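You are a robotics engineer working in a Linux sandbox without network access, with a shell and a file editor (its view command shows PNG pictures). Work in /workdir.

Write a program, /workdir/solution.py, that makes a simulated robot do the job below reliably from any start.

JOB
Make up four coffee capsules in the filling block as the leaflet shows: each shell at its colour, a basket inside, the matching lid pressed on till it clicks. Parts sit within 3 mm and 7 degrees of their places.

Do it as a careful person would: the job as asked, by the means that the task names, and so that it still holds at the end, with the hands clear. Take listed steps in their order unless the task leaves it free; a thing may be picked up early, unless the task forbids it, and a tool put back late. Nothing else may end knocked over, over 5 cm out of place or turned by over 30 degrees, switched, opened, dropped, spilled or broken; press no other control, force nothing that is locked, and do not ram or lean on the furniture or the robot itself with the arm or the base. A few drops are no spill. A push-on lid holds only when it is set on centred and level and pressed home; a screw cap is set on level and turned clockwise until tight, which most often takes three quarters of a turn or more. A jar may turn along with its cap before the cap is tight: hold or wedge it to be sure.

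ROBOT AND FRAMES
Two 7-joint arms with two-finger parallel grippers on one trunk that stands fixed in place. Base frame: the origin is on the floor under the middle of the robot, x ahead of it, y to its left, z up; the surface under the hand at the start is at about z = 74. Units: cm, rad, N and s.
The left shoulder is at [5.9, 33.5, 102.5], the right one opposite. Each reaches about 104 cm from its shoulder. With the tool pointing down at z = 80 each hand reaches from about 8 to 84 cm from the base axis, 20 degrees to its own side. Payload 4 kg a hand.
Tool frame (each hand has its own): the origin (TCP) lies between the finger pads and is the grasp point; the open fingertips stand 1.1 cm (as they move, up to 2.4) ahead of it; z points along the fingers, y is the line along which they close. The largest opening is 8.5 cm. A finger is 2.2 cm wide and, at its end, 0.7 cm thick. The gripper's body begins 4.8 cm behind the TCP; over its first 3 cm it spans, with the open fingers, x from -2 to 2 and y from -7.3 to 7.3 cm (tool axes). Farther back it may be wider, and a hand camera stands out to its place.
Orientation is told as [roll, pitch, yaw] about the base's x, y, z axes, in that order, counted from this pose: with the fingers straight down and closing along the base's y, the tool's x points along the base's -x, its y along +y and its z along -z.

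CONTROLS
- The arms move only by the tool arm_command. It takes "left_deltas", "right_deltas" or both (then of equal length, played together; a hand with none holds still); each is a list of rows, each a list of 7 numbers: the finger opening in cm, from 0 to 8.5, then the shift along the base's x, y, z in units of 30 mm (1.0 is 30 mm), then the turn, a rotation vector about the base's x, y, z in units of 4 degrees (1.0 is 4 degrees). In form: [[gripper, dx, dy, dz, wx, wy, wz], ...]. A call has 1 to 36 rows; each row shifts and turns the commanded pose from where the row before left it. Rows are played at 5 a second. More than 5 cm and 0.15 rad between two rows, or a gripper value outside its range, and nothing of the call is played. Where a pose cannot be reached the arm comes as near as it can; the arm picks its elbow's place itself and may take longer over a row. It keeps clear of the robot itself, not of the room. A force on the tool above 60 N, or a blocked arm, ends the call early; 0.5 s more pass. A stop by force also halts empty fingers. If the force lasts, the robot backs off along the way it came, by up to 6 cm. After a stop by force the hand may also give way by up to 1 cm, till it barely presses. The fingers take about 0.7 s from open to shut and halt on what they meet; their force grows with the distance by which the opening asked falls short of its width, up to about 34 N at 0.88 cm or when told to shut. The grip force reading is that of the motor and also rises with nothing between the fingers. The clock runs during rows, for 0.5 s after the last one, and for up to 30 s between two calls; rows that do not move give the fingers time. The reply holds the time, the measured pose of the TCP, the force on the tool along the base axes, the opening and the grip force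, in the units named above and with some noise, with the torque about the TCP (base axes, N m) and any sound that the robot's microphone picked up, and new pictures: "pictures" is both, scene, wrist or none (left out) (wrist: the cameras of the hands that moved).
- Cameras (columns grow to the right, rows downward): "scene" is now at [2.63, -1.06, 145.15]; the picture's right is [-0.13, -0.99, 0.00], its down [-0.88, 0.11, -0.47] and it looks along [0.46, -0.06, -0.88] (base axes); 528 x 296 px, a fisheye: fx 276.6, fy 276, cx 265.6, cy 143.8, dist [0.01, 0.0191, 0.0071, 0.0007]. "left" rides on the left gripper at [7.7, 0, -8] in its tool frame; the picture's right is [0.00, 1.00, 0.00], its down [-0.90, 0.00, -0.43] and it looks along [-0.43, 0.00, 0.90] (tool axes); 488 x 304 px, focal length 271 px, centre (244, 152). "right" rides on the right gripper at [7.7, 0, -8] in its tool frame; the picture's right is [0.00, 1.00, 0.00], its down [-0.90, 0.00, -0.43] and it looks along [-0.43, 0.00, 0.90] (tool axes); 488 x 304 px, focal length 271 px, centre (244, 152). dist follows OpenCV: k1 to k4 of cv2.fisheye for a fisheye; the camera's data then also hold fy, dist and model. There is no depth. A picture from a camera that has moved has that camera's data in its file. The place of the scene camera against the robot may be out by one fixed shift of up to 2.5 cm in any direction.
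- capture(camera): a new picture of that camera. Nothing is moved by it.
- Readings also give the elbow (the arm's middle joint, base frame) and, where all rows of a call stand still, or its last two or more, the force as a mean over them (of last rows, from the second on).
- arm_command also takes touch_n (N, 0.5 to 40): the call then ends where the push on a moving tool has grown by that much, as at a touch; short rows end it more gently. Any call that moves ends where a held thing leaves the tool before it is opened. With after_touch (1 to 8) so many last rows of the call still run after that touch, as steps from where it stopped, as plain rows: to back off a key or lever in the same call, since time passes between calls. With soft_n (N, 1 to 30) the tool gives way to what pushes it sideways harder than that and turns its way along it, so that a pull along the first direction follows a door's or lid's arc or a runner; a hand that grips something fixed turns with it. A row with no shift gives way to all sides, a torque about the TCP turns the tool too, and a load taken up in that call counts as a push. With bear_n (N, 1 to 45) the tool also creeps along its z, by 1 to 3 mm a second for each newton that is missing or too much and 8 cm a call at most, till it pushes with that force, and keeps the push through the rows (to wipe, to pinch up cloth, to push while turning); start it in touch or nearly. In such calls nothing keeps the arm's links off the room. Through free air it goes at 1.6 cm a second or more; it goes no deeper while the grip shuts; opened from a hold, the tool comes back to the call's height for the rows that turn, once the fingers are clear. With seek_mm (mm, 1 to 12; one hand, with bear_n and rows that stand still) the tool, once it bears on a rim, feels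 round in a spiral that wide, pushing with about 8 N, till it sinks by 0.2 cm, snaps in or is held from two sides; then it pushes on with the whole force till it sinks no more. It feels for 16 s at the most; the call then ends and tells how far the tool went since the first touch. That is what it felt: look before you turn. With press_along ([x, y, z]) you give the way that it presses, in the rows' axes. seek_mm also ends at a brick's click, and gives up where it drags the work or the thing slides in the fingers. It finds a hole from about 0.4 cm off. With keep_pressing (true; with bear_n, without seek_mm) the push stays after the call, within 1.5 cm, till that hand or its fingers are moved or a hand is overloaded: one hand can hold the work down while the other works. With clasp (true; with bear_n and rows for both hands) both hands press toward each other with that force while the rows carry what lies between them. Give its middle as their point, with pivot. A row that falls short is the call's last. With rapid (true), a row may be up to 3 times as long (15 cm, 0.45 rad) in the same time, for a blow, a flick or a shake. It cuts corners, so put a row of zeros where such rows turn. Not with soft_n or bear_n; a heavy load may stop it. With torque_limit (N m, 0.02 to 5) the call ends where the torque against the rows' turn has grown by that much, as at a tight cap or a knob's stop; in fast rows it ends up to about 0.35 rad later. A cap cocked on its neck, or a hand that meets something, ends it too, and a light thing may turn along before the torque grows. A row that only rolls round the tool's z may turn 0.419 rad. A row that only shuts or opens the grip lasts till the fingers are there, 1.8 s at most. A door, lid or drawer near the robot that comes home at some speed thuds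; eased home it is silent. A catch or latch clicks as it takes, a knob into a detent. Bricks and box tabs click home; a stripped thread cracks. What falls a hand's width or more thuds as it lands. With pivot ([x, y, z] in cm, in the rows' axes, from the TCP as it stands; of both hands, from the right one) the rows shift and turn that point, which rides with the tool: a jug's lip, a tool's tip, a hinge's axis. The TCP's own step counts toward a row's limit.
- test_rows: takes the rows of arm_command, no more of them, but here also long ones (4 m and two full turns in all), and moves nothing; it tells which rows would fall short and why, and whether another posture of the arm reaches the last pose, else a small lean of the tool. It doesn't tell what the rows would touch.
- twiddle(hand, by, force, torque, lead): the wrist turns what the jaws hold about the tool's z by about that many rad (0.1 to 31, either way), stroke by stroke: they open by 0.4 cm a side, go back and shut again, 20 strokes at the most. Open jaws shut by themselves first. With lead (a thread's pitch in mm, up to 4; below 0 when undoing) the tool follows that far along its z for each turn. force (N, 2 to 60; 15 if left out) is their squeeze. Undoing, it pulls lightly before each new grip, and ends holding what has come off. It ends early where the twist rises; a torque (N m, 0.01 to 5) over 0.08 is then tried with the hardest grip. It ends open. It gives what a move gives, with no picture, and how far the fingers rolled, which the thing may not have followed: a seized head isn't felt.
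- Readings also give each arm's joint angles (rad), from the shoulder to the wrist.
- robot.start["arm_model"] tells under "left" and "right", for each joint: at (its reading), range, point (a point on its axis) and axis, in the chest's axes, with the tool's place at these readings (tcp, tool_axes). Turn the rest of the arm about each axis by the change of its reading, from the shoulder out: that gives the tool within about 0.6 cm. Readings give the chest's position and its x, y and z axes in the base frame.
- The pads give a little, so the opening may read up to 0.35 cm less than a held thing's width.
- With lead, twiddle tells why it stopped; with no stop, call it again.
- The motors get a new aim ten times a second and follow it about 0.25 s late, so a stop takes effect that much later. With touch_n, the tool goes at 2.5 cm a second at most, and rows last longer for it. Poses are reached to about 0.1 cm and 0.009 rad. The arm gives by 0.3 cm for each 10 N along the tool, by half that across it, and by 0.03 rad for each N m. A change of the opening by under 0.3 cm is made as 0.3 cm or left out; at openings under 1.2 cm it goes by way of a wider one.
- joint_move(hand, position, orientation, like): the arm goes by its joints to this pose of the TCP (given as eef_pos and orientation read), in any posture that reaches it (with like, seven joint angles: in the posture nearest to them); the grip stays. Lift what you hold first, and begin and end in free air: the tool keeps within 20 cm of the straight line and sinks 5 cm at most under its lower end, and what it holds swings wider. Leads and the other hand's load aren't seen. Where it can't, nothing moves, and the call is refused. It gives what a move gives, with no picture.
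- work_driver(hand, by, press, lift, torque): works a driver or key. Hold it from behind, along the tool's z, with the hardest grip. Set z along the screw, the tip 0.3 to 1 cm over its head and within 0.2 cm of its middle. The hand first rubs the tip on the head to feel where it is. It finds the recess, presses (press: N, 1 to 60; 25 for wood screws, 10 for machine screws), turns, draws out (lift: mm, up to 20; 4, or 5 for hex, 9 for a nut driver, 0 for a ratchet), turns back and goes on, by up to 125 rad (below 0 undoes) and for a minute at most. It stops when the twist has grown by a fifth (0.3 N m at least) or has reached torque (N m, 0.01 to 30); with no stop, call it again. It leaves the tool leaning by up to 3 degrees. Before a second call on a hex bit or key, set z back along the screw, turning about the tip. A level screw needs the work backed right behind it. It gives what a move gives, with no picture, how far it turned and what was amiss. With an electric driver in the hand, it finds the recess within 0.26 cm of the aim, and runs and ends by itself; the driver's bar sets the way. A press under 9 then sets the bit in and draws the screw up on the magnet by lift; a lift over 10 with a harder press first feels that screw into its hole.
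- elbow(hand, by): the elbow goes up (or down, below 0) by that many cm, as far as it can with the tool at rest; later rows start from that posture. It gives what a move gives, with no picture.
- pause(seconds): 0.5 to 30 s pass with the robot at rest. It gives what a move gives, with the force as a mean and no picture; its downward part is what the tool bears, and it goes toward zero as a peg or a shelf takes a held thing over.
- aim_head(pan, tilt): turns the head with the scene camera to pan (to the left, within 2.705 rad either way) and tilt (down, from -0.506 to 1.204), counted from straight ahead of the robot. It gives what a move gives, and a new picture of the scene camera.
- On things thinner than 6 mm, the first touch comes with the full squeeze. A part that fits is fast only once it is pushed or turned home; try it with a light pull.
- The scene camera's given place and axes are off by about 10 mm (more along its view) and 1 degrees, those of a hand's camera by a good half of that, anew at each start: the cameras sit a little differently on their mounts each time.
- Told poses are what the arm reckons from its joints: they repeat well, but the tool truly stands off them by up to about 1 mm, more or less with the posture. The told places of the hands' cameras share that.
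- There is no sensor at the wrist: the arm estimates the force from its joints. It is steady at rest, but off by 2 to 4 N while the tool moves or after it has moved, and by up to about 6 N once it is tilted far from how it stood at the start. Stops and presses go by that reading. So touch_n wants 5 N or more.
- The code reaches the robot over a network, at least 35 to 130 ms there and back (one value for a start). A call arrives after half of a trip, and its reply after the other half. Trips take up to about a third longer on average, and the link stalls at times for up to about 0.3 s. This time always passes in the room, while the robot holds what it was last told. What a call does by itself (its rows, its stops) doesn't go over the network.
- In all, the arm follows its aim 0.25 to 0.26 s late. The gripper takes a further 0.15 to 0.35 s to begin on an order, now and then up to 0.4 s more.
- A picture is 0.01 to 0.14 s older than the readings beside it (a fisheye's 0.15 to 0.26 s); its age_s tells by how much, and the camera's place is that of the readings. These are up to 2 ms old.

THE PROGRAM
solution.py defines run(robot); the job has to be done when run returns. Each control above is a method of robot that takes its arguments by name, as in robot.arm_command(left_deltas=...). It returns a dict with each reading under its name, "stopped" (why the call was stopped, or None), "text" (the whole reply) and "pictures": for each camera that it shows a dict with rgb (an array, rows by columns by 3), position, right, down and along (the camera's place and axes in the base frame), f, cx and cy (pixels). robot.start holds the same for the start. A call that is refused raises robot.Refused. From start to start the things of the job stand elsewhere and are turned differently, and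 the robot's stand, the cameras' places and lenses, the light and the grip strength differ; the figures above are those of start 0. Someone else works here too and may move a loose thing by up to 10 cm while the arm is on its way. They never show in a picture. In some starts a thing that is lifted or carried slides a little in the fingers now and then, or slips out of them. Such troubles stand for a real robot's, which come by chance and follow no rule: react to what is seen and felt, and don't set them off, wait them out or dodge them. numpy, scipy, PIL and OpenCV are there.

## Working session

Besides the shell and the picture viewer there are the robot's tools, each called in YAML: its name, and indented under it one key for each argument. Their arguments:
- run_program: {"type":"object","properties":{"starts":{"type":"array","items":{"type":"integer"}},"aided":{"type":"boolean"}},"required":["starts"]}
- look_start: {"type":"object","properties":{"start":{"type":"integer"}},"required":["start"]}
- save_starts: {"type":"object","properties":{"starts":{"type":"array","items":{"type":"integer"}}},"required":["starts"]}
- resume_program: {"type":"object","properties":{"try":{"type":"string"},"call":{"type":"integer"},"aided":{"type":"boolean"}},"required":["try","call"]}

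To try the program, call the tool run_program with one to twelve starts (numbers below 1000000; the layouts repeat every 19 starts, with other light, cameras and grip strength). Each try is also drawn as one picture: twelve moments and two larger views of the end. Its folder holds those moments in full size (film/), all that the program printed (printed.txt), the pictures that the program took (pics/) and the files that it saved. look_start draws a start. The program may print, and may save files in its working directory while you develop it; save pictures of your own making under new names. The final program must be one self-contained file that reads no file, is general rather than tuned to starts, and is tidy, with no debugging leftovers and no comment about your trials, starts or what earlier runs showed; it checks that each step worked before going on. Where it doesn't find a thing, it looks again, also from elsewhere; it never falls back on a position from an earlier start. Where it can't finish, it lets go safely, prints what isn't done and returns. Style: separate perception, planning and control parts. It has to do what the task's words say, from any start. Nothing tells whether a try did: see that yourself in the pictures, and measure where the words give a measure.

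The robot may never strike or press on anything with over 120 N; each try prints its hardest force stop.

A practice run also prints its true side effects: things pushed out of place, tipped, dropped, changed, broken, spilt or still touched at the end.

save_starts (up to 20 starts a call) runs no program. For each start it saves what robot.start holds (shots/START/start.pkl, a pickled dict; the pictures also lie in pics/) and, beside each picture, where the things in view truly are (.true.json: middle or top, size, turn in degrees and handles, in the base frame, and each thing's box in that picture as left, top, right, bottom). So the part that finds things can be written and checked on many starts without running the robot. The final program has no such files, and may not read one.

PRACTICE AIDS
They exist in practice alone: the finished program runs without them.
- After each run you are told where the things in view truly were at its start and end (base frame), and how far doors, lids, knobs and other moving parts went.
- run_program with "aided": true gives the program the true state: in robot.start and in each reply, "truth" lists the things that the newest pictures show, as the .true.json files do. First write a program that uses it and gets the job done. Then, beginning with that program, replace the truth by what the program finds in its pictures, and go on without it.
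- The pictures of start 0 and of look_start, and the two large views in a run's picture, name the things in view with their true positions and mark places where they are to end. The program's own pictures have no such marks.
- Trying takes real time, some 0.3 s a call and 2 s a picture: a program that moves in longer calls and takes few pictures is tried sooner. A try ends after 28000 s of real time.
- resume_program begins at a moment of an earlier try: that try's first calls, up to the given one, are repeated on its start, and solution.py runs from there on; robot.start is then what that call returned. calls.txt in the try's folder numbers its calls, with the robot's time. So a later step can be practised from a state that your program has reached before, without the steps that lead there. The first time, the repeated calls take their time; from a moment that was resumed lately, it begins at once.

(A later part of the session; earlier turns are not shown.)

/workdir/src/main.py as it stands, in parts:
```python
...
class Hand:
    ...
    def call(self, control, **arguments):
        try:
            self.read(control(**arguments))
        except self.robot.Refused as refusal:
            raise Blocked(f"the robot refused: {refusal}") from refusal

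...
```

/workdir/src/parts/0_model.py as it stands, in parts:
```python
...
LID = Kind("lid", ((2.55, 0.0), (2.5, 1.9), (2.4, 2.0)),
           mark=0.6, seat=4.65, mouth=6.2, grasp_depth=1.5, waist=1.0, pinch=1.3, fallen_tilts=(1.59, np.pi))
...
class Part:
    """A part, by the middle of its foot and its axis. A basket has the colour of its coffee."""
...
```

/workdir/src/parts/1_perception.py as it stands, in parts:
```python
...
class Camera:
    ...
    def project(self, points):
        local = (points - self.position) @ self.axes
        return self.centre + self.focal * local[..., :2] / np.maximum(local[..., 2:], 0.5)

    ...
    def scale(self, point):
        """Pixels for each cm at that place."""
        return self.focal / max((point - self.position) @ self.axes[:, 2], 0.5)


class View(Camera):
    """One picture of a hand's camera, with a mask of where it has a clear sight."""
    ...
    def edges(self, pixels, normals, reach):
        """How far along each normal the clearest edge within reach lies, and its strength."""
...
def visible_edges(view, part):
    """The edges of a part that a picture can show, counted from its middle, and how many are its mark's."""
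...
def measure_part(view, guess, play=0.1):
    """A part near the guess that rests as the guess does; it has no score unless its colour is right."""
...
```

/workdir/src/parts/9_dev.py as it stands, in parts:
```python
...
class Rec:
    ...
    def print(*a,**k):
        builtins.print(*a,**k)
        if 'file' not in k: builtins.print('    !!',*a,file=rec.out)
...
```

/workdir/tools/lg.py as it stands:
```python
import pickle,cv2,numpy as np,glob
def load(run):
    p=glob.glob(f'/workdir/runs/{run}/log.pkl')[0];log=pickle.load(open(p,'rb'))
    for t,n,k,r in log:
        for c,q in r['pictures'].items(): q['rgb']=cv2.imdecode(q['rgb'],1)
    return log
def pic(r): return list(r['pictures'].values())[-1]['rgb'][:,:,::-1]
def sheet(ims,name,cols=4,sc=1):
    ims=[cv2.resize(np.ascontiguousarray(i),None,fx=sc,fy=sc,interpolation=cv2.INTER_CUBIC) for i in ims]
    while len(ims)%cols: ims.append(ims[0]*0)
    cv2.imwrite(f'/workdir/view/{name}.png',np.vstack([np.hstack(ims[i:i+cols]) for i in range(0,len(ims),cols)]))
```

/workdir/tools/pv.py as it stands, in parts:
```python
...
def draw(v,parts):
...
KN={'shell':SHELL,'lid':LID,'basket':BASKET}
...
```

```bash
cd /workdir; grep -n -B7 "!! basket" runs/019_start0/trace.txt | cut -c1-210 | head -60; cat tools/pv.py | head -40
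```

```text
511-362 663.6 blue basket put_down/carry/go l [57.1, 20.03, 84.81] [-0.005, -0.302, 1.133] F [1.4, 0.5, -0.2] gap 3.85 19.3  
512-363 666.8 blue basket put_down/carry/go l [43.11, 28.57, 84.75] [-0.005, -0.3, 1.4] F [2.9, 0.0, 0.1] gap 3.85 18.5  
513-364 667.6 blue basket set_aside/put_down/go l [43.17, 28.52, 84.81] [0.003, -0.3, 1.398] F [3.1, -0.6, 0.1] gap 3.85 19.2  
514-365 670.9 blue basket put_down/lower/lower l [43.21, 28.5, 80.87] [0.003, -0.3, 1.396] F [1.8, 1.2, 1.9] gap 3.85 19.1  
515-366 674.4 blue basket put_down/lower/lower l [43.16, 28.48, 77.31] [0.003, -0.3, 1.396] F [2.3, 1.0, 1.1] gap 3.85 18.6 stopped in row 13 (left hand): the force on the tool changed by as muc 
516-    L 0.19 basket
517-367 676.2 blue basket put_down/release/set_opening l [43.17, 28.48, 77.31] [0.003, -0.3, 1.398] F [2.3, 0.8, 0.3] gap 4.93 0.0  
518:    !! basket of the blue capsule: it had fallen over
--
523-371 685.0 blue basket pick/travel/go l [43.53, 29.8, 85.93] [0.003, 0.902, 1.372] F [-1.0, 0.4, -1.5] gap 5.32 0.1  
524-372 685.8 blue basket pick/look/look l [43.52, 29.84, 85.95] [0.002, 0.901, 1.372] F [-0.6, 0.4, -1.9] gap 5.32 0.1  
525-    P ['br.b [53.8  5.9 78.1] 0.87', 'br.b [53.9 13.5 78.1] 0.83', 'br.b [43.1 27.9 75.7] 0.62 t84 h78']
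526-373 687.0 blue basket stand_up/pick/go l [43.49, 29.85, 85.97] [0.002, 0.909, 1.356] F [-0.7, -0.5, -0.7] gap 5.32 0.0  
527-374 688.0 blue basket stand_up/pick/go l [43.6, 29.89, 80.34] [0.002, 0.902, 1.358] F [1.3, 0.0, 1.0] gap 5.32 0.0  
528-375 688.8 blue basket pick/still_there/look l [43.59, 29.89, 80.39] [0.002, 0.901, 1.358] F [1.2, 0.0, 1.3] gap 5.32 0.1  
529-    M still_there basket score 0.49 moved [ 0.01  0.   -0.03] tilt 83.7 err [ 0.01  0.19 -0.09] 84
530:    !! basket of the blue capsule: it has moved
531-376 689.9 blue basket travel/rise/go l [43.57, 29.89, 86.07] [-0.009, 0.895, 1.351] F [0.0, -0.3, -1.6] gap 5.32 0.1  
532-377 693.1 blue basket choose_part/travel/go l [39.14, 28.46, 99.89] [0.0, 0.003, 0.155] F [1.0, -0.5, 0.0] gap 8.51 0.0  
533-378 693.9 blue basket choose_part/look/look l [39.16, 28.45, 99.9] [0.0, 0.002, 0.155] F [0.9, -0.3, 0.3] gap 8.51 0.0  
534-    P ['br.b [43.1 27.9 75.8] 0.97 t84 h79', 'br.b [53.7  5.7 78.1] 0.65']
535-379 697.6 blue basket pick/travel/go l [43.43, 29.93, 86.04] [-0.004, 0.904, 1.37] F [-0.9, -0.7, -1.5] gap 5.32 0.0  
536-380 698.5 blue basket pick/look/look l [43.46, 29.93, 86.05] [-0.005, 0.903, 1.368] F [-0.7, -0.8, -1.5] gap 5.32 0.0  
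537-    P ['br.b [53.9 13.5 78.1] 0.90', 'br.b [53.7  6.  78.1] 0.85']
538:    !! basket of the blue capsule: it is no longer where it was seen
--
554-391 718.3 blue basket put_down/carry/go l [43.4, 29.9, 84.23] [0.005, 0.904, 1.365] F [0.2, 0.0, -1.5] gap 3.81 18.0  
555-392 719.1 blue basket put_down/carry/go l [43.51, 29.98, 84.19] [0.005, 0.904, 1.365] F [0.1, 0.1, -0.9] gap 3.81 18.4  
556-393 722.3 blue basket stand_up/put_down/go l [42.9, 27.16, 85.48] [-0.005, -0.562, 1.36] F [1.9, 1.9, -0.5] gap 3.81 18.6  
557-394 725.6 blue basket put_down/lower/lower l [42.85, 27.04, 81.63] [0.009, -0.562, 1.351] F [2.4, 0.9, 0.5] gap 3.81 18.5  
558-395 728.8 blue basket put_down/lower/lower l [42.91, 27.11, 78.49] [0.007, -0.562, 1.352] F [1.0, 1.1, 1.1] gap 3.81 18.5 stopped in row 12 (left hand): the force on the tool changed by as muc 
559-    L 0.31 basket
560-396 730.4 blue basket put_down/release/set_opening l [42.92, 27.11, 78.49] [0.007, -0.562, 1.352] F [1.0, 1.2, 0.8] gap 4.88 0.0  
561:    !! basket of the blue capsule: it had fallen over
import sys,time,os;sys.path[:0]=['tools','src']
from lg import *
import main as M
from main import *
np.set_printoptions(precision=2,suppress=True,linewidth=200)
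def tblock(L):
    b=[t for _,_,_,r in L for t in r.get('truth',[]) if 'block' in t['name']][0]
    a=np.radians(b['yaw']);w=np.array([-np.sin(a),np.cos(a),0])
    return Block(np.r_[b['centre'][:2],77.4]-3.25*w,a,COLOURS)
def mounts(L):
    B=tblock(L);out={}
    for side in('left','right'):
        S=[]
        for t,n,k,r in L[1:]:
            if side in r['pictures'] and not r['stopped'] and t.split()[-1] in('survey','check','look','carry'):
                v=View(r,side,np.zeros(6));d=sight_dots(v,B,2)
                if d:S.append((v.picture,d))
        m,b,e=calibrate(S,B);out[side]=(m,b);print(side,len(S),m[:3],m[3:]*100,b.middle-B.middle,round(e,2))
    return out
def draw(v,parts):
    im=v.picture['rgb'][:,:,::-1].copy();im=cv2.resize(im,None,fx=2,fy=2,interpolation=cv2.INTER_CUBIC)
    c=cv2.resize(v.clear,None,fx=2,fy=2,interpolation=cv2.INTER_NEAREST)
    cv2.drawContours(im,cv2.findContours(c,cv2.RETR_LIST,1)[0],-1,(255,0,255),1)
    for p in parts:
        k=p.kind
        for q in v.project(p.middle+visible_edges(v,p)[0][:,0]):cv2.circle(im,tuple(int(x) for x in np.round(q*2+.5)),1,(255,255,255),-1)
        cv2.putText(im,f'{k.name[0]}{p.score:.2f}',tuple(int(x) for x in v.project(p.top)*2),0,.5,(255,255,0),1)
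    return im
KN={'shell':SHELL,'lid':LID,'basket':BASKET}
def tparts(r):
    return [Part(KN[t['name'].split()[-1]],'brown' if 'basket' in t['name'] else t['name'].split()[0],np.r_[t['centre'][:2],t['foot_top_z'][0]]) for t in r.get('truth',[]) if t['name'].split()[-1] in KN and t['tilt']<4]
if __name__=='__main__':
    L=load(sys.argv[1]);C=mounts(L);ims=[]
    for t,n,k,r in L:
        if t in sys.argv[2:] and r['pictures']:
            side=list(r['pictures'])[-1];v=View(r,side,C[side][0]);t0=time.time();P=find_parts(v,C[side][1]);print(t,len(P),round(time.time()-t0,2))
            if t=='survey':b=find_block(v);print(b)
            ims.append(draw(v,P))
    sheet(ims,'a',2)
```

```bash
cd /workdir; cat tools/lg.py; cat > tools/shot.py <<'E'
"""shot.py RUN call [call...] : draw the measured parts on logged pictures"""
import sys;sys.path[:0]=['tools','src']
from pv import *
def view_at(L,i):
    t,n,k,r=L[i];side=list(r['pictures'])[-1];return View(r,side,r['dev']['mounts'][side]),r
def meas(r): return [(w,Part(KN[kn],c,f,ax,s),k) for w,kn,c,f,s,k,ax in r.get('meas',[])]
if __name__=='__main__':
    ims=[]
    for a in sys.argv[1:]:
        if not a.isdigit(): L=load(a);continue
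        v,r=view_at(L,int(a));P=[measure_part(v,g) for w,g,k in meas(r)]
        ims.append(draw(v,P)[100:,200:780])
    sheet(ims,'a',2)
E
python3 tools/shot.py 019_start22 69 77 019_start0 375 380; ls view | head
```

```text
import pickle,cv2,numpy as np,glob
def load(run):
    p=glob.glob(f'/workdir/runs/{run}/log.pkl')[0];log=pickle.load(open(p,'rb'))
    for t,n,k,r in log:
        for c,q in r['pictures'].items(): q['rgb']=cv2.imdecode(q['rgb'],1)
    return log
def pic(r): return list(r['pictures'].values())[-1]['rgb'][:,:,::-1]
def sheet(ims,name,cols=4,sc=1):
    ims=[cv2.resize(np.ascontiguousarray(i),None,fx=sc,fy=sc,interpolation=cv2.INTER_CUBIC) for i in ims]
    while len(ims)%cols: ims.append(ims[0]*0)
    cv2.imwrite(f'/workdir/view/{name}.png',np.vstack([np.hstack(ims[i:i+cols]) for i in range(0,len(ims),cols)]))
a.png
hands.png
leaf.png
scenes.png
```

View /workdir/view/a.png

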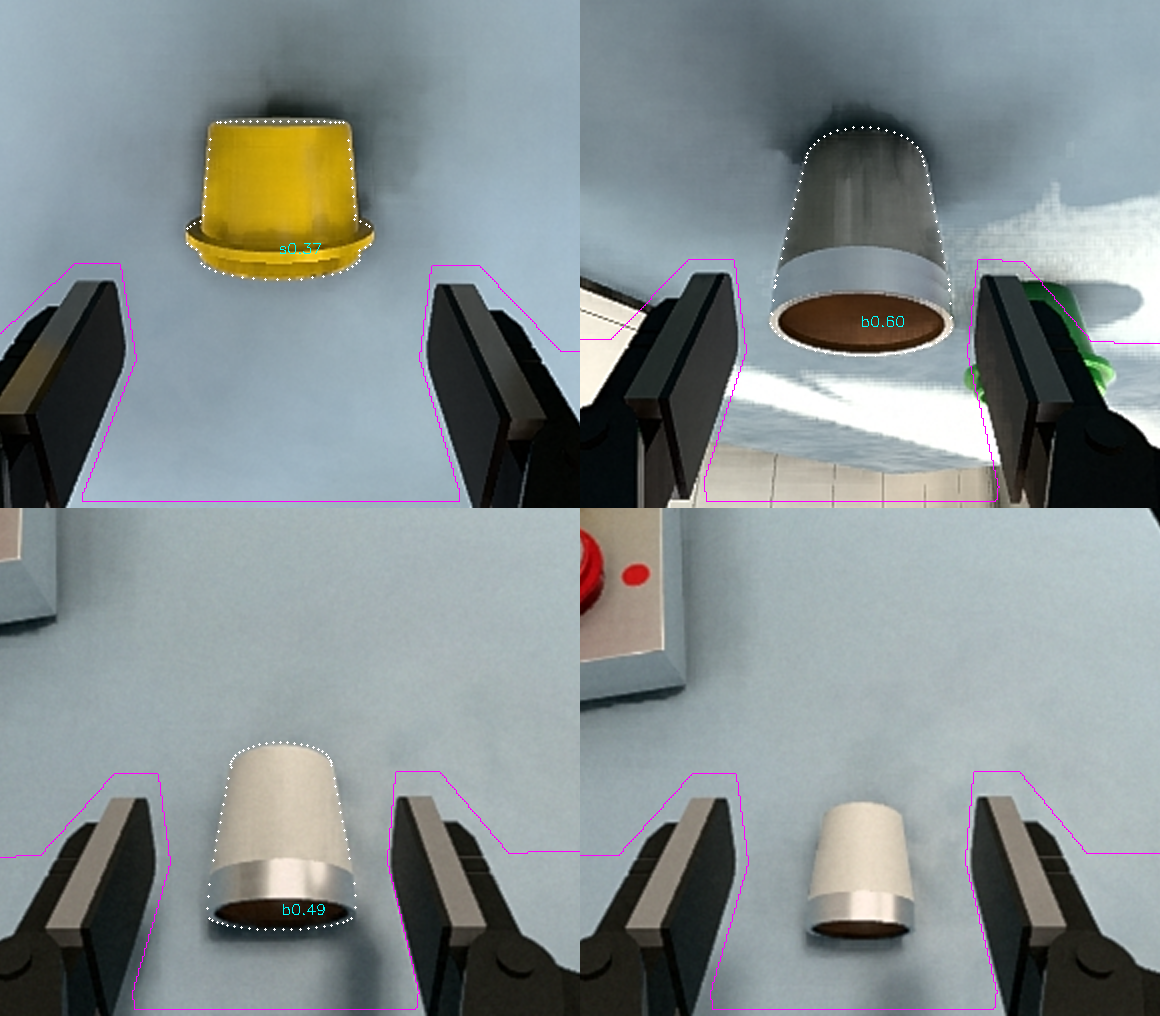

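```bash
cd /workdir; cat > /tmp/b.py <<'E'
import sys;sys.path[:0]=['tools','src']
from shot import *
def rep(v,p):
    e,m=visible_edges(v,p);pts=p.middle+e[:,0];px=v.project(pts);al=(v.project(pts+.01*e[:,1])-px)/.01
    n=al[:,::-1]*[1,-1]/np.linalg.norm(al,axis=1,keepdims=True)
    n*=np.sign(((px-v.project(p.middle))*n).sum(1))[:,None]
    mi,st=v.edges(px,n,3.);loc=(pts-p.foot)@p.frame;sc=v.scale(p.middle)
    out=[]
    for lo,hi in((-.1,.05),(.05,1.),(1.,2.),(2.,2.8),(2.8,3.1),(3.1,3.5),(3.5,5)):
        s=(loc[m:,2]>=lo)&(loc[m:,2]<hi)
        if s.sum(): out.append('%.1f:n%d %.2f±%.2f s%.0f'%(lo,s.sum(),np.median(mi[m:][s])/sc,np.std(mi[m:][s])/sc,np.median(st[m:][s])))
    print(p.kind.name,'%.2f'%p.score,'t%.0f'%np.degrees(p.tilt),'sc%.0f'%sc,' | '.join(out))
for run in('019_start22','019_start0','018_start0','018_start22'):
    L=load(run)
    for i,(t,n,k,r) in enumerate(L):
        for w,g,kk in meas(r):
            if w=='still_there' and g.lying and g.kind is not LID:
                v,_=view_at(L,i);print(i,end=' ');rep(v,measure_part(v,g))
E
python3 /tmp/b.py
```

```text
69 shell 0.37 t75 sc18 -0.1:n21 -0.12±0.05 s32 | 0.1:n6 0.08±0.01 s31 | 1.0:n8 0.07±0.01 s36 | 2.0:n4 0.06±0.01 s33 | 2.8:n14 0.02±0.05 s16 | 3.5:n22 -0.02±0.04 s36
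69 shell 0.69 t75 sc18 -0.1:n21 0.01±0.04 s9 | 0.1:n6 0.08±0.04 s12 | 1.0:n8 0.01±0.03 s13 | 2.0:n4 0.04±0.05 s11 | 2.8:n14 0.04±0.04 s11 | 3.5:n25 -0.01±0.05 s13
71 shell 0.80 t75 sc24 -0.1:n23 -0.02±0.02 s9 | 0.1:n6 0.05±0.04 s11 | 1.0:n8 0.05±0.03 s9 | 2.0:n2 0.03±0.01 s10 | 2.8:n24 0.01±0.02 s12 | 3.5:n20 -0.03±0.04 s15
104 basket 0.91 t82 sc19 -0.1:n22 -0.01±0.03 s6 | 0.1:n4 0.05±0.00 s11 | 1.0:n8 0.04±0.01 s12 | 2.0:n6 0.03±0.01 s14 | 2.8:n2 0.03±0.01 s16 | 3.1:n7 0.01±0.02 s15 | 3.5:n31 -0.01±0.01 s9
106 basket 0.88 t82 sc24 -0.1:n28 -0.01±0.03 s9 | 0.1:n4 0.06±0.04 s10 | 1.0:n8 0.05±0.02 s11 | 2.0:n6 0.03±0.01 s11 | 2.8:n2 -0.00±0.00 s8 | 3.1:n7 0.01±0.02 s5 | 3.5:n30 -0.01±0.01 s10
232 shell 0.68 t75 sc18 -0.1:n21 -0.01±0.04 s10 | 0.1:n6 0.07±0.02 s13 | 1.0:n8 0.08±0.01 s14 | 2.0:n4 0.06±0.04 s12 | 2.8:n15 0.03±0.03 s14 | 3.5:n25 -0.01±0.02 s19
234 shell 0.82 t75 sc24 -0.1:n23 -0.02±0.01 s8 | 0.1:n6 0.08±0.01 s13 | 1.0:n8 0.05±0.03 s11 | 2.0:n2 0.05±0.01 s13 | 2.8:n25 0.01±0.02 s14 | 3.5:n19 -0.02±0.02 s18
249 shell 0.66 t75 sc17 -0.1:n25 -0.04±0.03 s22 | 0.1:n6 0.01±0.00 s17 | 1.0:n8 0.02±0.01 s18 | 2.0:n2 0.02±0.01 s20 | 2.8:n23 -0.01±0.01 s19 | 3.5:n24 -0.06±0.07 s13
251 shell 0.86 t75 sc23 -0.1:n24 -0.02±0.04 s22 | 0.1:n6 0.03±0.00 s14 | 1.0:n8 0.03±0.01 s15 | 2.0:n2 0.04±0.01 s19 | 2.8:n23 0.00±0.01 s19 | 3.5:n25 -0.03±0.05 s10
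357 basket 0.81 t84 sc20 -0.1:n29 -0.01±0.04 s6 | 0.1:n4 0.06±0.01 s14 | 1.0:n8 0.05±0.01 s13 | 2.0:n6 0.05±0.01 s12 | 2.8:n2 0.04±0.01 s11 | 3.1:n8 0.03±0.02 s11 | 3.5:n31 -0.01±0.02 s9
359 basket 0.83 t84 sc25 -0.1:n29 -0.01±0.03 s8 | 0.1:n4 0.07±0.03 s13 | 1.0:n8 0.06±0.03 s9 | 2.0:n6 0.04±0.01 s5 | 2.8:n2 0.03±0.01 s6 | 3.1:n9 0.02±0.03 s10 | 3.5:n29 -0.01±0.02 s7
375 basket 0.49 t84 sc18 -0.1:n25 -0.08±0.05 s9 | 0.1:n4 0.03±0.00 s7 | 1.0:n8 0.01±0.03 s6 | 2.0:n6 0.00±0.01 s6 | 2.8:n2 -0.00±0.01 s5 | 3.5:n28 -0.06±0.06 s7
387 basket 0.51 t84 sc18 -0.1:n25 -0.07±0.04 s8 | 0.1:n4 0.03±0.02 s7 | 1.0:n8 0.02±0.02 s6 | 2.0:n6 0.00±0.01 s6 | 2.8:n2 -0.09±0.11 s3 | 3.5:n28 -0.07±0.06 s7
389 basket 0.62 t84 sc23 -0.1:n24 -0.03±0.09 s4 | 0.1:n4 0.00±0.01 s7 | 1.0:n8 0.01±0.02 s5 | 2.0:n6 -0.01±0.05 s5 | 2.8:n2 -0.05±0.10 s2 | 3.1:n1 -0.01±0.00 s11 | 3.5:n29 -0.01±0.04 s8
69 shell 0.66 t74 sc18 -0.1:n21 0.02±0.03 s9 | 0.1:n6 0.04±0.02 s14 | 1.0:n8 0.03±0.01 s13 | 2.0:n4 0.03±0.03 s11 | 2.8:n13 0.05±0.07 s11 | 3.5:n21 0.02±0.07 s13
71 shell 0.80 t74 sc24 -0.1:n23 -0.01±0.02 s9 | 0.1:n6 0.04±0.04 s12 | 1.0:n8 0.04±0.03 s9 | 2.0:n2 0.04±0.02 s10 | 2.8:n25 0.00±0.03 s12 | 3.5:n20 -0.03±0.03 s14
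102 basket 0.86 t82 sc19 -0.1:n22 0.00±0.03 s8 | 0.1:n4 0.05±0.01 s13 | 1.0:n8 0.04±0.01 s13 | 2.0:n6 0.03±0.01 s14 | 2.8:n2 0.03±0.00 s15 | 3.1:n7 0.02±0.02 s13 | 3.5:n31 -0.00±0.02 s9
104 basket 0.86 t82 sc24 -0.1:n26 -0.01±0.03 s9 | 0.1:n4 0.06±0.01 s11 | 1.0:n8 0.04±0.01 s11 | 2.0:n6 0.02±0.02 s10 | 2.8:n2 0.01±0.03 s6 | 3.1:n7 0.02±0.02 s6 | 3.5:n30 -0.01±0.03 s6
221 shell 0.67 t75 sc17 -0.1:n25 -0.06±0.04 s12 | 0.1:n6 0.02±0.01 s9 | 1.0:n8 0.02±0.03 s10 | 2.0:n4 0.01±0.02 s10 | 2.8:n11 -0.00±0.03 s9 | 3.5:n22 -0.03±0.02 s11
223 shell 0.73 t75 sc23 -0.1:n24 -0.04±0.04 s11 | 0.1:n6 0.05±0.01 s10 | 1.0:n8 0.04±0.02 s11 | 2.0:n4 0.03±0.03 s11 | 2.8:n10 0.03±0.03 s8 | 3.5:n22 -0.03±0.03 s10
329 basket 0.85 t84 sc18 -0.1:n21 -0.03±0.02 s10 | 0.1:n4 0.05±0.03 s13 | 1.0:n8 0.06±0.02 s15 | 2.0:n6 0.05±0.01 s14 | 2.8:n2 0.04±0.00 s12 | 3.5:n44 -0.01±0.02 s13
331 basket 0.81 t84 sc24 -0.1:n25 -0.02±0.04 s8 | 0.1:n4 0.06±0.02 s13 | 1.0:n8 0.05±0.02 s13 | 2.0:n6 0.04±0.02 s14 | 2.8:n2 0.04±0.00 s15 | 3.5:n22 -0.00±0.02 s15
347 basket 0.65 t84 sc18 -0.1:n24 -0.06±0.06 s7 | 0.1:n4 0.04±0.00 s10 | 1.0:n8 0.05±0.01 s14 | 2.0:n6 0.03±0.01 s16 | 2.8:n2 0.03±0.01 s16 | 3.1:n8 0.01±0.06 s6 | 3.5:n4 -0.06±0.08 s5
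349 basket 0.88 t84 sc23 -0.1:n22 -0.03±0.03 s8 | 0.1:n4 0.02±0.01 s6 | 1.0:n8 0.02±0.02 s5 | 2.0:n6 0.02±0.02 s4 | 2.8:n2 -0.05±0.00 s6 | 3.1:n8 0.00±0.05 s6 | 3.5:n4 -0.04±0.03 s7
364 basket 0.62 t84 sc18 -0.1:n24 -0.08±0.06 s7 | 0.1:n4 0.05±0.01 s9 | 1.0:n8 0.04±0.01 s14 | 2.0:n6 0.03±0.00 s14 | 2.8:n2 0.03±0.00 s16 | 3.1:n8 0.04±0.06 s8 | 3.5:n4 0.00±0.02 s6
366 basket 0.84 t84 sc23 -0.1:n22 -0.03±0.03 s7 | 0.1:n4 0.02±0.02 s6 | 1.0:n8 0.02±0.01 s6 | 2.0:n6 0.03±0.01 s5 | 2.8:n2 -0.02±0.00 s6 | 3.1:n9 0.00±0.05 s7 | 3.5:n4 -0.04±0.02 s8
381 basket 0.64 t84 sc18 -0.1:n24 -0.06±0.06 s7 | 0.1:n4 0.05±0.01 s10 | 1.0:n8 0.03±0.01 s12 | 2.0:n6 0.04±0.01 s15 | 2.8:n2 0.04±0.00 s16 | 3.1:n8 0.03±0.02 s6 | 3.5:n4 0.01±0.00 s5
383 basket 0.89 t84 sc23 -0.1:n22 -0.03±0.03 s7 | 0.1:n4 0.00±0.02 s6 | 1.0:n8 0.01±0.01 s7 | 2.0:n6 0.01±0.03 s5 | 2.8:n2 -0.03±0.03 s6 | 3.1:n8 0.01±0.05 s6 | 3.5:n4 -0.03±0.03 s8
402 basket 0.64 t84 sc18 -0.1:n24 -0.04±0.05 s7 | 0.1:n4 0.05±0.01 s10 | 1.0:n8 0.03±0.01 s12 | 2.0:n6 0.03±0.01 s15 | 2.8:n2 0.03±0.00 s15 | 3.1:n8 0.04±0.03 s7 | 3.5:n4 0.01±0.04 s6
404 basket 0.97 t84 sc23 -0.1:n22 -0.01±0.03 s7 | 0.1:n4 0.02±0.01 s7 | 1.0:n8 0.03±0.02 s7 | 2.0:n6 0.03±0.02 s5 | 2.8:n2 -0.03±0.01 s6 | 3.1:n8 0.01±0.05 s6 | 3.5:n4 -0.03±0.03 s9
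419 basket 0.63 t84 sc18 -0.1:n24 -0.06±0.06 s7 | 0.1:n4 0.05±0.01 s10 | 1.0:n8 0.03±0.01 s12 | 2.0:n6 0.03±0.01 s14 | 2.8:n2 0.03±0.00 s16 | 3.1:n8 0.03±0.03 s7 | 3.5:n4 0.00±0.06 s6
421 basket 0.95 t84 sc23 -0.1:n22 -0.02±0.03 s7 | 0.1:n4 0.02±0.02 s6 | 1.0:n8 0.02±0.01 s7 | 2.0:n6 0.02±0.01 s5 | 2.8:n2 -0.02±0.01 s5 | 3.1:n8 0.00±0.05 s6 | 3.5:n4 -0.03±0.03 s9
436 basket 0.60 t84 sc18 -0.1:n24 -0.04±0.05 s7 | 0.1:n4 0.05±0.01 s9 | 1.0:n8 0.05±0.01 s13 | 2.0:n6 0.04±0.01 s14 | 2.8:n2 0.03±0.01 s14 | 3.1:n8 0.01±0.10 s6 | 3.5:n4 0.00±0.10 s4
438 basket 0.90 t84 sc23 -0.1:n22 -0.01±0.03 s7 | 0.1:n4 0.03±0.02 s7 | 1.0:n8 0.02±0.01 s6 | 2.0:n6 -0.02±0.03 s4 | 2.8:n2 -0.01±0.03 s5 | 3.1:n8 0.01±0.04 s6 | 3.5:n4 -0.03±0.03 s8
453 basket 0.64 t84 sc18 -0.1:n24 -0.05±0.05 s7 | 0.1:n4 0.05±0.01 s11 | 1.0:n8 0.04±0.01 s13 | 2.0:n6 0.03±0.01 s14 | 2.8:n2 0.03±0.00 s16 | 3.1:n8 0.03±0.03 s6 | 3.5:n4 0.00±0.03 s5
455 basket 0.89 t84 sc23 -0.1:n22 -0.01±0.03 s8 | 0.1:n4 0.03±0.01 s6 | 1.0:n8 0.02±0.02 s6 | 2.0:n6 -0.00±0.05 s5 | 2.8:n2 -0.03±0.01 s6 | 3.1:n9 0.00±0.04 s6 | 3.5:n4 -0.03±0.02 s9
607 basket 0.63 t84 sc18 -0.1:n24 -0.05±0.05 s7 | 0.1:n4 0.05±0.01 s10 | 1.0:n8 0.04±0.01 s13 | 2.0:n6 0.04±0.01 s15 | 2.8:n2 0.04±0.00 s15 | 3.1:n8 0.02±0.08 s6 | 3.5:n4 0.01±0.05 s7
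609 basket 0.95 t84 sc23 -0.1:n22 -0.01±0.03 s8 | 0.1:n4 0.03±0.01 s7 | 1.0:n8 0.02±0.01 s7 | 2.0:n6 0.01±0.04 s5 | 2.8:n2 -0.04±0.01 s5 | 3.1:n9 0.01±0.04 s5 | 3.5:n4 -0.02±0.03 s9
624 basket 0.61 t84 sc18 -0.1:n24 -0.04±0.05 s7 | 0.1:n4 0.05±0.01 s10 | 1.0:n8 0.05±0.01 s14 | 2.0:n6 0.03±0.01 s15 | 2.8:n2 0.03±0.01 s16 | 3.1:n8 0.01±0.09 s7 | 3.5:n4 -0.02±0.05 s5
626 basket 0.93 t84 sc23 -0.1:n22 -0.02±0.03 s7 | 0.1:n4 0.02±0.01 s6 | 1.0:n8 0.02±0.01 s6 | 2.0:n6 0.01±0.04 s4 | 2.8:n2 -0.01±0.01 s5 | 3.1:n8 0.00±0.03 s5 | 3.5:n4 -0.03±0.03 s8
645 basket 0.63 t84 sc18 -0.1:n24 -0.05±0.05 s7 | 0.1:n4 0.05±0.00 s11 | 1.0:n8 0.05±0.01 s13 | 2.0:n6 0.03±0.01 s14 | 2.8:n2 0.04±0.00 s15 | 3.1:n8 0.01±0.08 s7 | 3.5:n4 -0.01±0.05 s8
647 basket 0.90 t84 sc23 -0.1:n22 -0.01±0.03 s8 | 0.1:n4 0.02±0.02 s6 | 1.0:n8 0.02±0.02 s7 | 2.0:n6 0.03±0.01 s4 | 2.8:n2 -0.05±0.01 s5 | 3.1:n9 0.01±0.04 s6 | 3.5:n4 -0.03±0.03 s9
662 basket 0.67 t84 sc18 -0.1:n24 -0.04±0.05 s7 | 0.1:n4 0.05±0.00 s11 | 1.0:n8 0.05±0.01 s12 | 2.0:n6 0.03±0.01 s15 | 2.8:n2 0.03±0.00 s15 | 3.1:n8 0.03±0.02 s7 | 3.5:n4 0.00±0.05 s6
664 basket 0.94 t84 sc23 -0.1:n22 -0.01±0.03 s8 | 0.1:n4 0.03±0.01 s7 | 1.0:n8 0.02±0.02 s6 | 2.0:n6 -0.02±0.03 s4 | 2.8:n2 -0.01±0.03 s5 | 3.1:n8 0.00±0.04 s5 | 3.5:n4 -0.02±0.07 s8
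679 basket 0.69 t84 sc18 -0.1:n24 -0.06±0.06 s8 | 0.1:n4 0.05±0.01 s11 | 1.0:n8 0.05±0.00 s14 | 2.0:n6 0.03±0.01 s15 | 2.8:n2 0.03±0.01 s17 | 3.1:n8 0.03±0.03 s6 | 3.5:n4 0.01±0.01 s5
681 basket 0.90 t84 sc23 -0.1:n22 -0.02±0.03 s7 | 0.1:n4 0.02±0.01 s6 | 1.0:n8 0.02±0.01 s6 | 2.0:n6 0.02±0.02 s5 | 2.8:n2 -0.06±0.00 s7 | 3.1:n9 0.00±0.04 s6 | 3.5:n4 -0.04±0.03 s8
696 basket 0.65 t84 sc18 -0.1:n24 -0.06±0.05 s7 | 0.1:n4 0.05±0.01 s10 | 1.0:n8 0.03±0.01 s13 | 2.0:n6 0.03±0.01 s15 | 2.8:n2 0.03±0.00 s17 | 3.1:n8 0.03±0.03 s7 | 3.5:n4 0.02±0.01 s6
698 basket 0.93 t84 sc23 -0.1:n22 -0.01±0.03 s8 | 0.1:n4 0.02±0.01 s7 | 1.0:n8 0.02±0.01 s7 | 2.0:n6 0.01±0.03 s5 | 2.8:n2 -0.04±0.01 s6 | 3.1:n9 0.01±0.04 s6 | 3.5:n4 -0.03±0.03 s9
713 basket 0.64 t84 sc18 -0.1:n24 -0.04±0.05 s7 | 0.1:n4 0.05±0.01 s10 | 1.0:n8 0.04±0.01 s12 | 2.0:n6 0.04±0.00 s14 | 2.8:n2 0.03±0.01 s16 | 3.1:n8 0.01±0.09 s7 | 3.5:n4 -0.06±0.08 s5
715 basket 0.95 t84 sc23 -0.1:n22 -0.00±0.03 s7 | 0.1:n4 0.02±0.02 s7 | 1.0:n8 0.03±0.02 s7 | 2.0:n6 0.03±0.02 s5 | 2.8:n2 -0.04±0.01 s7 | 3.1:n8 0.01±0.04 s6 | 3.5:n4 -0.02±0.03 s9
730 basket 0.62 t84 sc18 -0.1:n24 -0.04±0.05 s7 | 0.1:n4 0.05±0.01 s11 | 1.0:n8 0.05±0.01 s14 | 2.0:n6 0.04±0.01 s16 | 2.8:n2 0.03±0.01 s18 | 3.1:n8 0.01±0.08 s7 | 3.5:n4 0.00±0.04 s6
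732 basket 0.93 t84 sc23 -0.1:n22 -0.01±0.03 s7 | 0.1:n4 0.01±0.02 s7 | 1.0:n8 0.02±0.01 s6 | 2.0:n6 0.01±0.03 s5 | 2.8:n2 0.03±0.03 s6 | 3.1:n8 0.01±0.05 s5 | 3.5:n4 -0.04±0.03 s6
747 basket 0.67 t84 sc18 -0.1:n24 -0.05±0.05 s8 | 0.1:n4 0.05±0.01 s11 | 1.0:n8 0.04±0.00 s13 | 2.0:n6 0.03±0.00 s15 | 2.8:n2 0.04±0.01 s18 | 3.1:n8 0.03±0.05 s7 | 3.5:n4 0.02±0.02 s8
749 basket 0.94 t84 sc23 -0.1:n22 -0.01±0.03 s7 | 0.1:n4 0.02±0.02 s6 | 1.0:n8 0.02±0.02 s6 | 2.0:n6 0.01±0.04 s4 | 2.8:n2 -0.03±0.03 s5 | 3.1:n8 0.01±0.04 s5 | 3.5:n4 -0.02±0.04 s8
88 shell 0.59 t74 sc18 -0.1:n38 -0.05±0.05 s28 | 0.1:n6 0.08±0.02 s36 | 1.0:n8 0.06±0.04 s36 | 2.0:n4 0.06±0.05 s37 | 2.8:n12 -0.03±0.08 s18 | 3.5:n20 -0.01±0.04 s36
90 shell 0.80 t74 sc25 -0.1:n22 0.01±0.02 s19 | 0.1:n6 0.06±0.01 s27 | 1.0:n8 0.04±0.02 s27 | 2.0:n2 0.03±0.00 s31 | 2.8:n25 -0.00±0.03 s21 | 3.5:n21 0.00±0.05 s32
120 basket 0.84 t82 sc19 -0.1:n22 -0.01±0.03 s5 | 0.1:n4 0.06±0.01 s17 | 1.0:n8 0.04±0.01 s16 | 2.0:n6 0.04±0.01 s18 | 2.8:n2 0.03±0.00 s18 | 3.1:n7 -0.00±0.03 s14 | 3.5:n31 -0.01±0.04 s5
122 basket 0.82 t82 sc25 -0.1:n24 -0.01±0.03 s5 | 0.1:n4 0.06±0.04 s15 | 1.0:n8 0.05±0.03 s15 | 2.0:n6 0.03±0.02 s13 | 2.8:n2 -0.00±0.02 s8 | 3.1:n7 0.01±0.02 s12 | 3.5:n30 -0.01±0.02 s9
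192 shell 0.68 t75 sc17 -0.1:n25 -0.03±0.04 s42 | 0.1:n6 0.08±0.01 s28 | 1.0:n8 0.05±0.01 s28 | 2.0:n2 0.06±0.02 s31 | 2.8:n24 0.00±0.03 s28 | 3.5:n27 -0.02±0.03 s29
194 shell 0.74 t75 sc23 -0.1:n23 -0.02±0.05 s40 | 0.1:n6 0.08±0.01 s27 | 1.0:n8 0.06±0.01 s26 | 2.0:n2 0.06±0.00 s34 | 2.8:n23 -0.00±0.02 s20 | 3.5:n27 -0.02±0.02 s25
342 basket 0.78 t84 sc20 -0.1:n22 -0.01±0.02 s10 | 0.1:n4 0.08±0.06 s12 | 1.0:n8 0.05±0.04 s14 | 2.0:n6 0.04±0.02 s15 | 2.8:n2 0.04±0.00 s13 | 3.5:n23 -0.01±0.04 s11
344 basket 0.84 t84 sc24 -0.1:n21 -0.01±0.04 s7 | 0.1:n4 0.03±0.04 s9 | 1.0:n8 0.04±0.04 s11 | 2.0:n6 0.01±0.02 s10 | 2.8:n2 0.01±0.00 s9 | 3.5:n22 -0.00±0.02 s12
354 basket 0.78 t84 sc20 -0.1:n20 -0.02±0.01 s15 | 0.1:n4 0.06±0.03 s13 | 1.0:n8 0.06±0.01 s17 | 2.0:n6 0.05±0.01 s17 | 2.8:n2 0.04±0.01 s14 | 3.5:n23 -0.00±0.02 s14
356 basket 0.60 t84 sc24 -0.1:n21 -0.01±0.05 s12 | 0.1:n4 0.07±0.01 s14 | 1.0:n8 0.06±0.02 s15 | 2.0:n6 0.05±0.01 s15 | 2.8:n2 0.05±0.01 s16 | 3.5:n22 0.00±0.03 s15
371 basket 0.97 t84 sc20 -0.1:n19 -0.01±0.02 s12 | 0.1:n4 0.02±0.00 s13 | 1.0:n8 0.02±0.00 s12 | 2.0:n6 0.03±0.04 s7 | 2.8:n2 -0.04±0.01 s6 | 3.1:n10 -0.00±0.05 s5 | 3.5:n4 0.01±0.01 s3
379 basket 0.94 t84 sc20 -0.1:n20 0.01±0.02 s10 | 0.1:n4 0.04±0.00 s9 | 1.0:n8 0.03±0.01 s8 | 2.0:n6 0.03±0.04 s7 | 2.8:n2 -0.03±0.02 s4 | 3.1:n9 -0.00±0.01 s4 | 3.5:n4 -0.00±0.03 s3
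387 basket 0.94 t84 sc20 -0.1:n20 0.01±0.02 s10 | 0.1:n4 0.03±0.01 s10 | 1.0:n8 0.02±0.01 s8 | 2.0:n6 0.01±0.03 s6 | 2.8:n2 -0.02±0.03 s4 | 3.1:n10 0.00±0.02 s4 | 3.5:n4 -0.00±0.02 s3
395 basket 0.97 t84 sc20 -0.1:n20 0.01±0.02 s12 | 0.1:n4 0.04±0.01 s13 | 1.0:n8 0.03±0.01 s12 | 2.0:n6 0.03±0.03 s8 | 2.8:n2 -0.01±0.03 s5 | 3.1:n9 0.00±0.01 s5 | 3.5:n4 -0.00±0.01 s4
403 basket 0.97 t84 sc20 -0.1:n19 0.01±0.02 s11 | 0.1:n4 0.04±0.01 s9 | 1.0:n8 0.03±0.01 s9 | 2.0:n6 0.03±0.03 s7 | 2.8:n2 -0.02±0.03 s5 | 3.1:n9 0.01±0.02 s4 | 3.5:n4 -0.01±0.02 s4
411 basket 0.92 t84 sc20 -0.1:n19 0.01±0.02 s11 | 0.1:n4 0.04±0.00 s11 | 1.0:n8 0.02±0.01 s10 | 2.0:n6 0.03±0.05 s11 | 2.8:n2 -0.00±0.05 s7 | 3.1:n10 -0.01±0.05 s4 | 3.5:n4 -0.00±0.02 s3
419 basket 0.97 t84 sc20 -0.1:n19 0.00±0.02 s11 | 0.1:n4 0.03±0.00 s9 | 1.0:n8 0.03±0.01 s9 | 2.0:n6 0.03±0.03 s6 | 2.8:n2 -0.02±0.02 s4 | 3.1:n9 0.00±0.03 s4 | 3.5:n4 0.00±0.01 s3
427 basket 0.97 t84 sc20 -0.1:n20 0.00±0.02 s10 | 0.1:n4 0.03±0.01 s10 | 1.0:n8 0.02±0.00 s10 | 2.0:n6 0.03±0.02 s7 | 2.8:n2 0.03±0.02 s4 | 3.1:n9 0.01±0.02 s5 | 3.5:n4 0.00±0.00 s4
590 basket 0.97 t84 sc20 -0.1:n20 0.01±0.02 s11 | 0.1:n4 0.03±0.00 s8 | 1.0:n8 0.03±0.00 s8 | 2.0:n6 0.00±0.04 s6 | 2.8:n2 -0.01±0.01 s5 | 3.1:n9 -0.00±0.01 s6 | 3.5:n4 -0.01±0.01 s6
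598 basket 0.95 t84 sc19 -0.1:n20 0.01±0.02 s11 | 0.1:n4 0.03±0.01 s10 | 1.0:n8 0.03±0.01 s8 | 2.0:n6 -0.04±0.05 s8 | 2.8:n2 -0.03±0.00 s7 | 3.1:n9 -0.00±0.00 s6 | 3.5:n4 -0.01±0.01 s5
606 basket 0.96 t84 sc20 -0.1:n19 0.01±0.02 s11 | 0.1:n4 0.04±0.01 s9 | 1.0:n8 0.03±0.01 s8 | 2.0:n6 -0.05±0.04 s6 | 2.8:n2 -0.02±0.01 s5 | 3.1:n9 0.00±0.01 s5 | 3.5:n4 -0.01±0.00 s5
614 basket 0.96 t84 sc20 -0.1:n19 0.01±0.02 s11 | 0.1:n4 0.04±0.01 s9 | 1.0:n8 0.03±0.01 s9 | 2.0:n6 -0.01±0.04 s6 | 2.8:n2 -0.02±0.01 s6 | 3.1:n9 0.00±0.02 s5 | 3.5:n4 -0.01±0.02 s6
622 basket 0.96 t84 sc20 -0.1:n19 0.01±0.02 s11 | 0.1:n4 0.03±0.00 s11 | 1.0:n8 0.04±0.01 s9 | 2.0:n6 -0.01±0.04 s7 | 2.8:n2 -0.04±0.01 s6 | 3.1:n10 -0.01±0.03 s6 | 3.5:n4 -0.01±0.03 s5
630 basket 0.97 t84 sc20 -0.1:n19 0.01±0.02 s10 | 0.1:n4 0.04±0.00 s9 | 1.0:n8 0.03±0.00 s8 | 2.0:n6 -0.05±0.04 s7 | 2.8:n2 -0.02±0.01 s6 | 3.1:n9 -0.00±0.02 s5 | 3.5:n4 -0.02±0.01 s6
638 basket 0.96 t84 sc20 -0.1:n20 0.01±0.02 s11 | 0.1:n4 0.03±0.00 s10 | 1.0:n8 0.03±0.02 s9 | 2.0:n6 0.01±0.04 s7 | 2.8:n2 -0.01±0.01 s6 | 3.1:n9 0.00±0.01 s6 | 3.5:n4 -0.00±0.00 s6
646 basket 0.93 t84 sc20 -0.1:n20 0.01±0.02 s11 | 0.1:n4 0.04±0.01 s9 | 1.0:n8 0.03±0.01 s8 | 2.0:n6 -0.04±0.04 s7 | 2.8:n2 -0.03±0.02 s6 | 3.1:n9 0.00±0.02 s5 | 3.5:n4 -0.01±0.01 s5
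654 basket 0.95 t84 sc19 -0.1:n20 0.01±0.02 s11 | 0.1:n4 0.04±0.01 s10 | 1.0:n8 0.03±0.01 s9 | 2.0:n6 -0.02±0.04 s8 | 2.8:n2 -0.04±0.01 s7 | 3.1:n9 -0.01±0.01 s5 | 3.5:n4 -0.01±0.01 s5
662 basket 0.97 t84 sc20 -0.1:n19 0.01±0.02 s11 | 0.1:n4 0.04±0.00 s10 | 1.0:n8 0.03±0.01 s9 | 2.0:n6 -0.00±0.04 s7 | 2.8:n2 -0.02±0.02 s6 | 3.1:n9 -0.00±0.01 s5 | 3.5:n4 -0.01±0.01 s5
```

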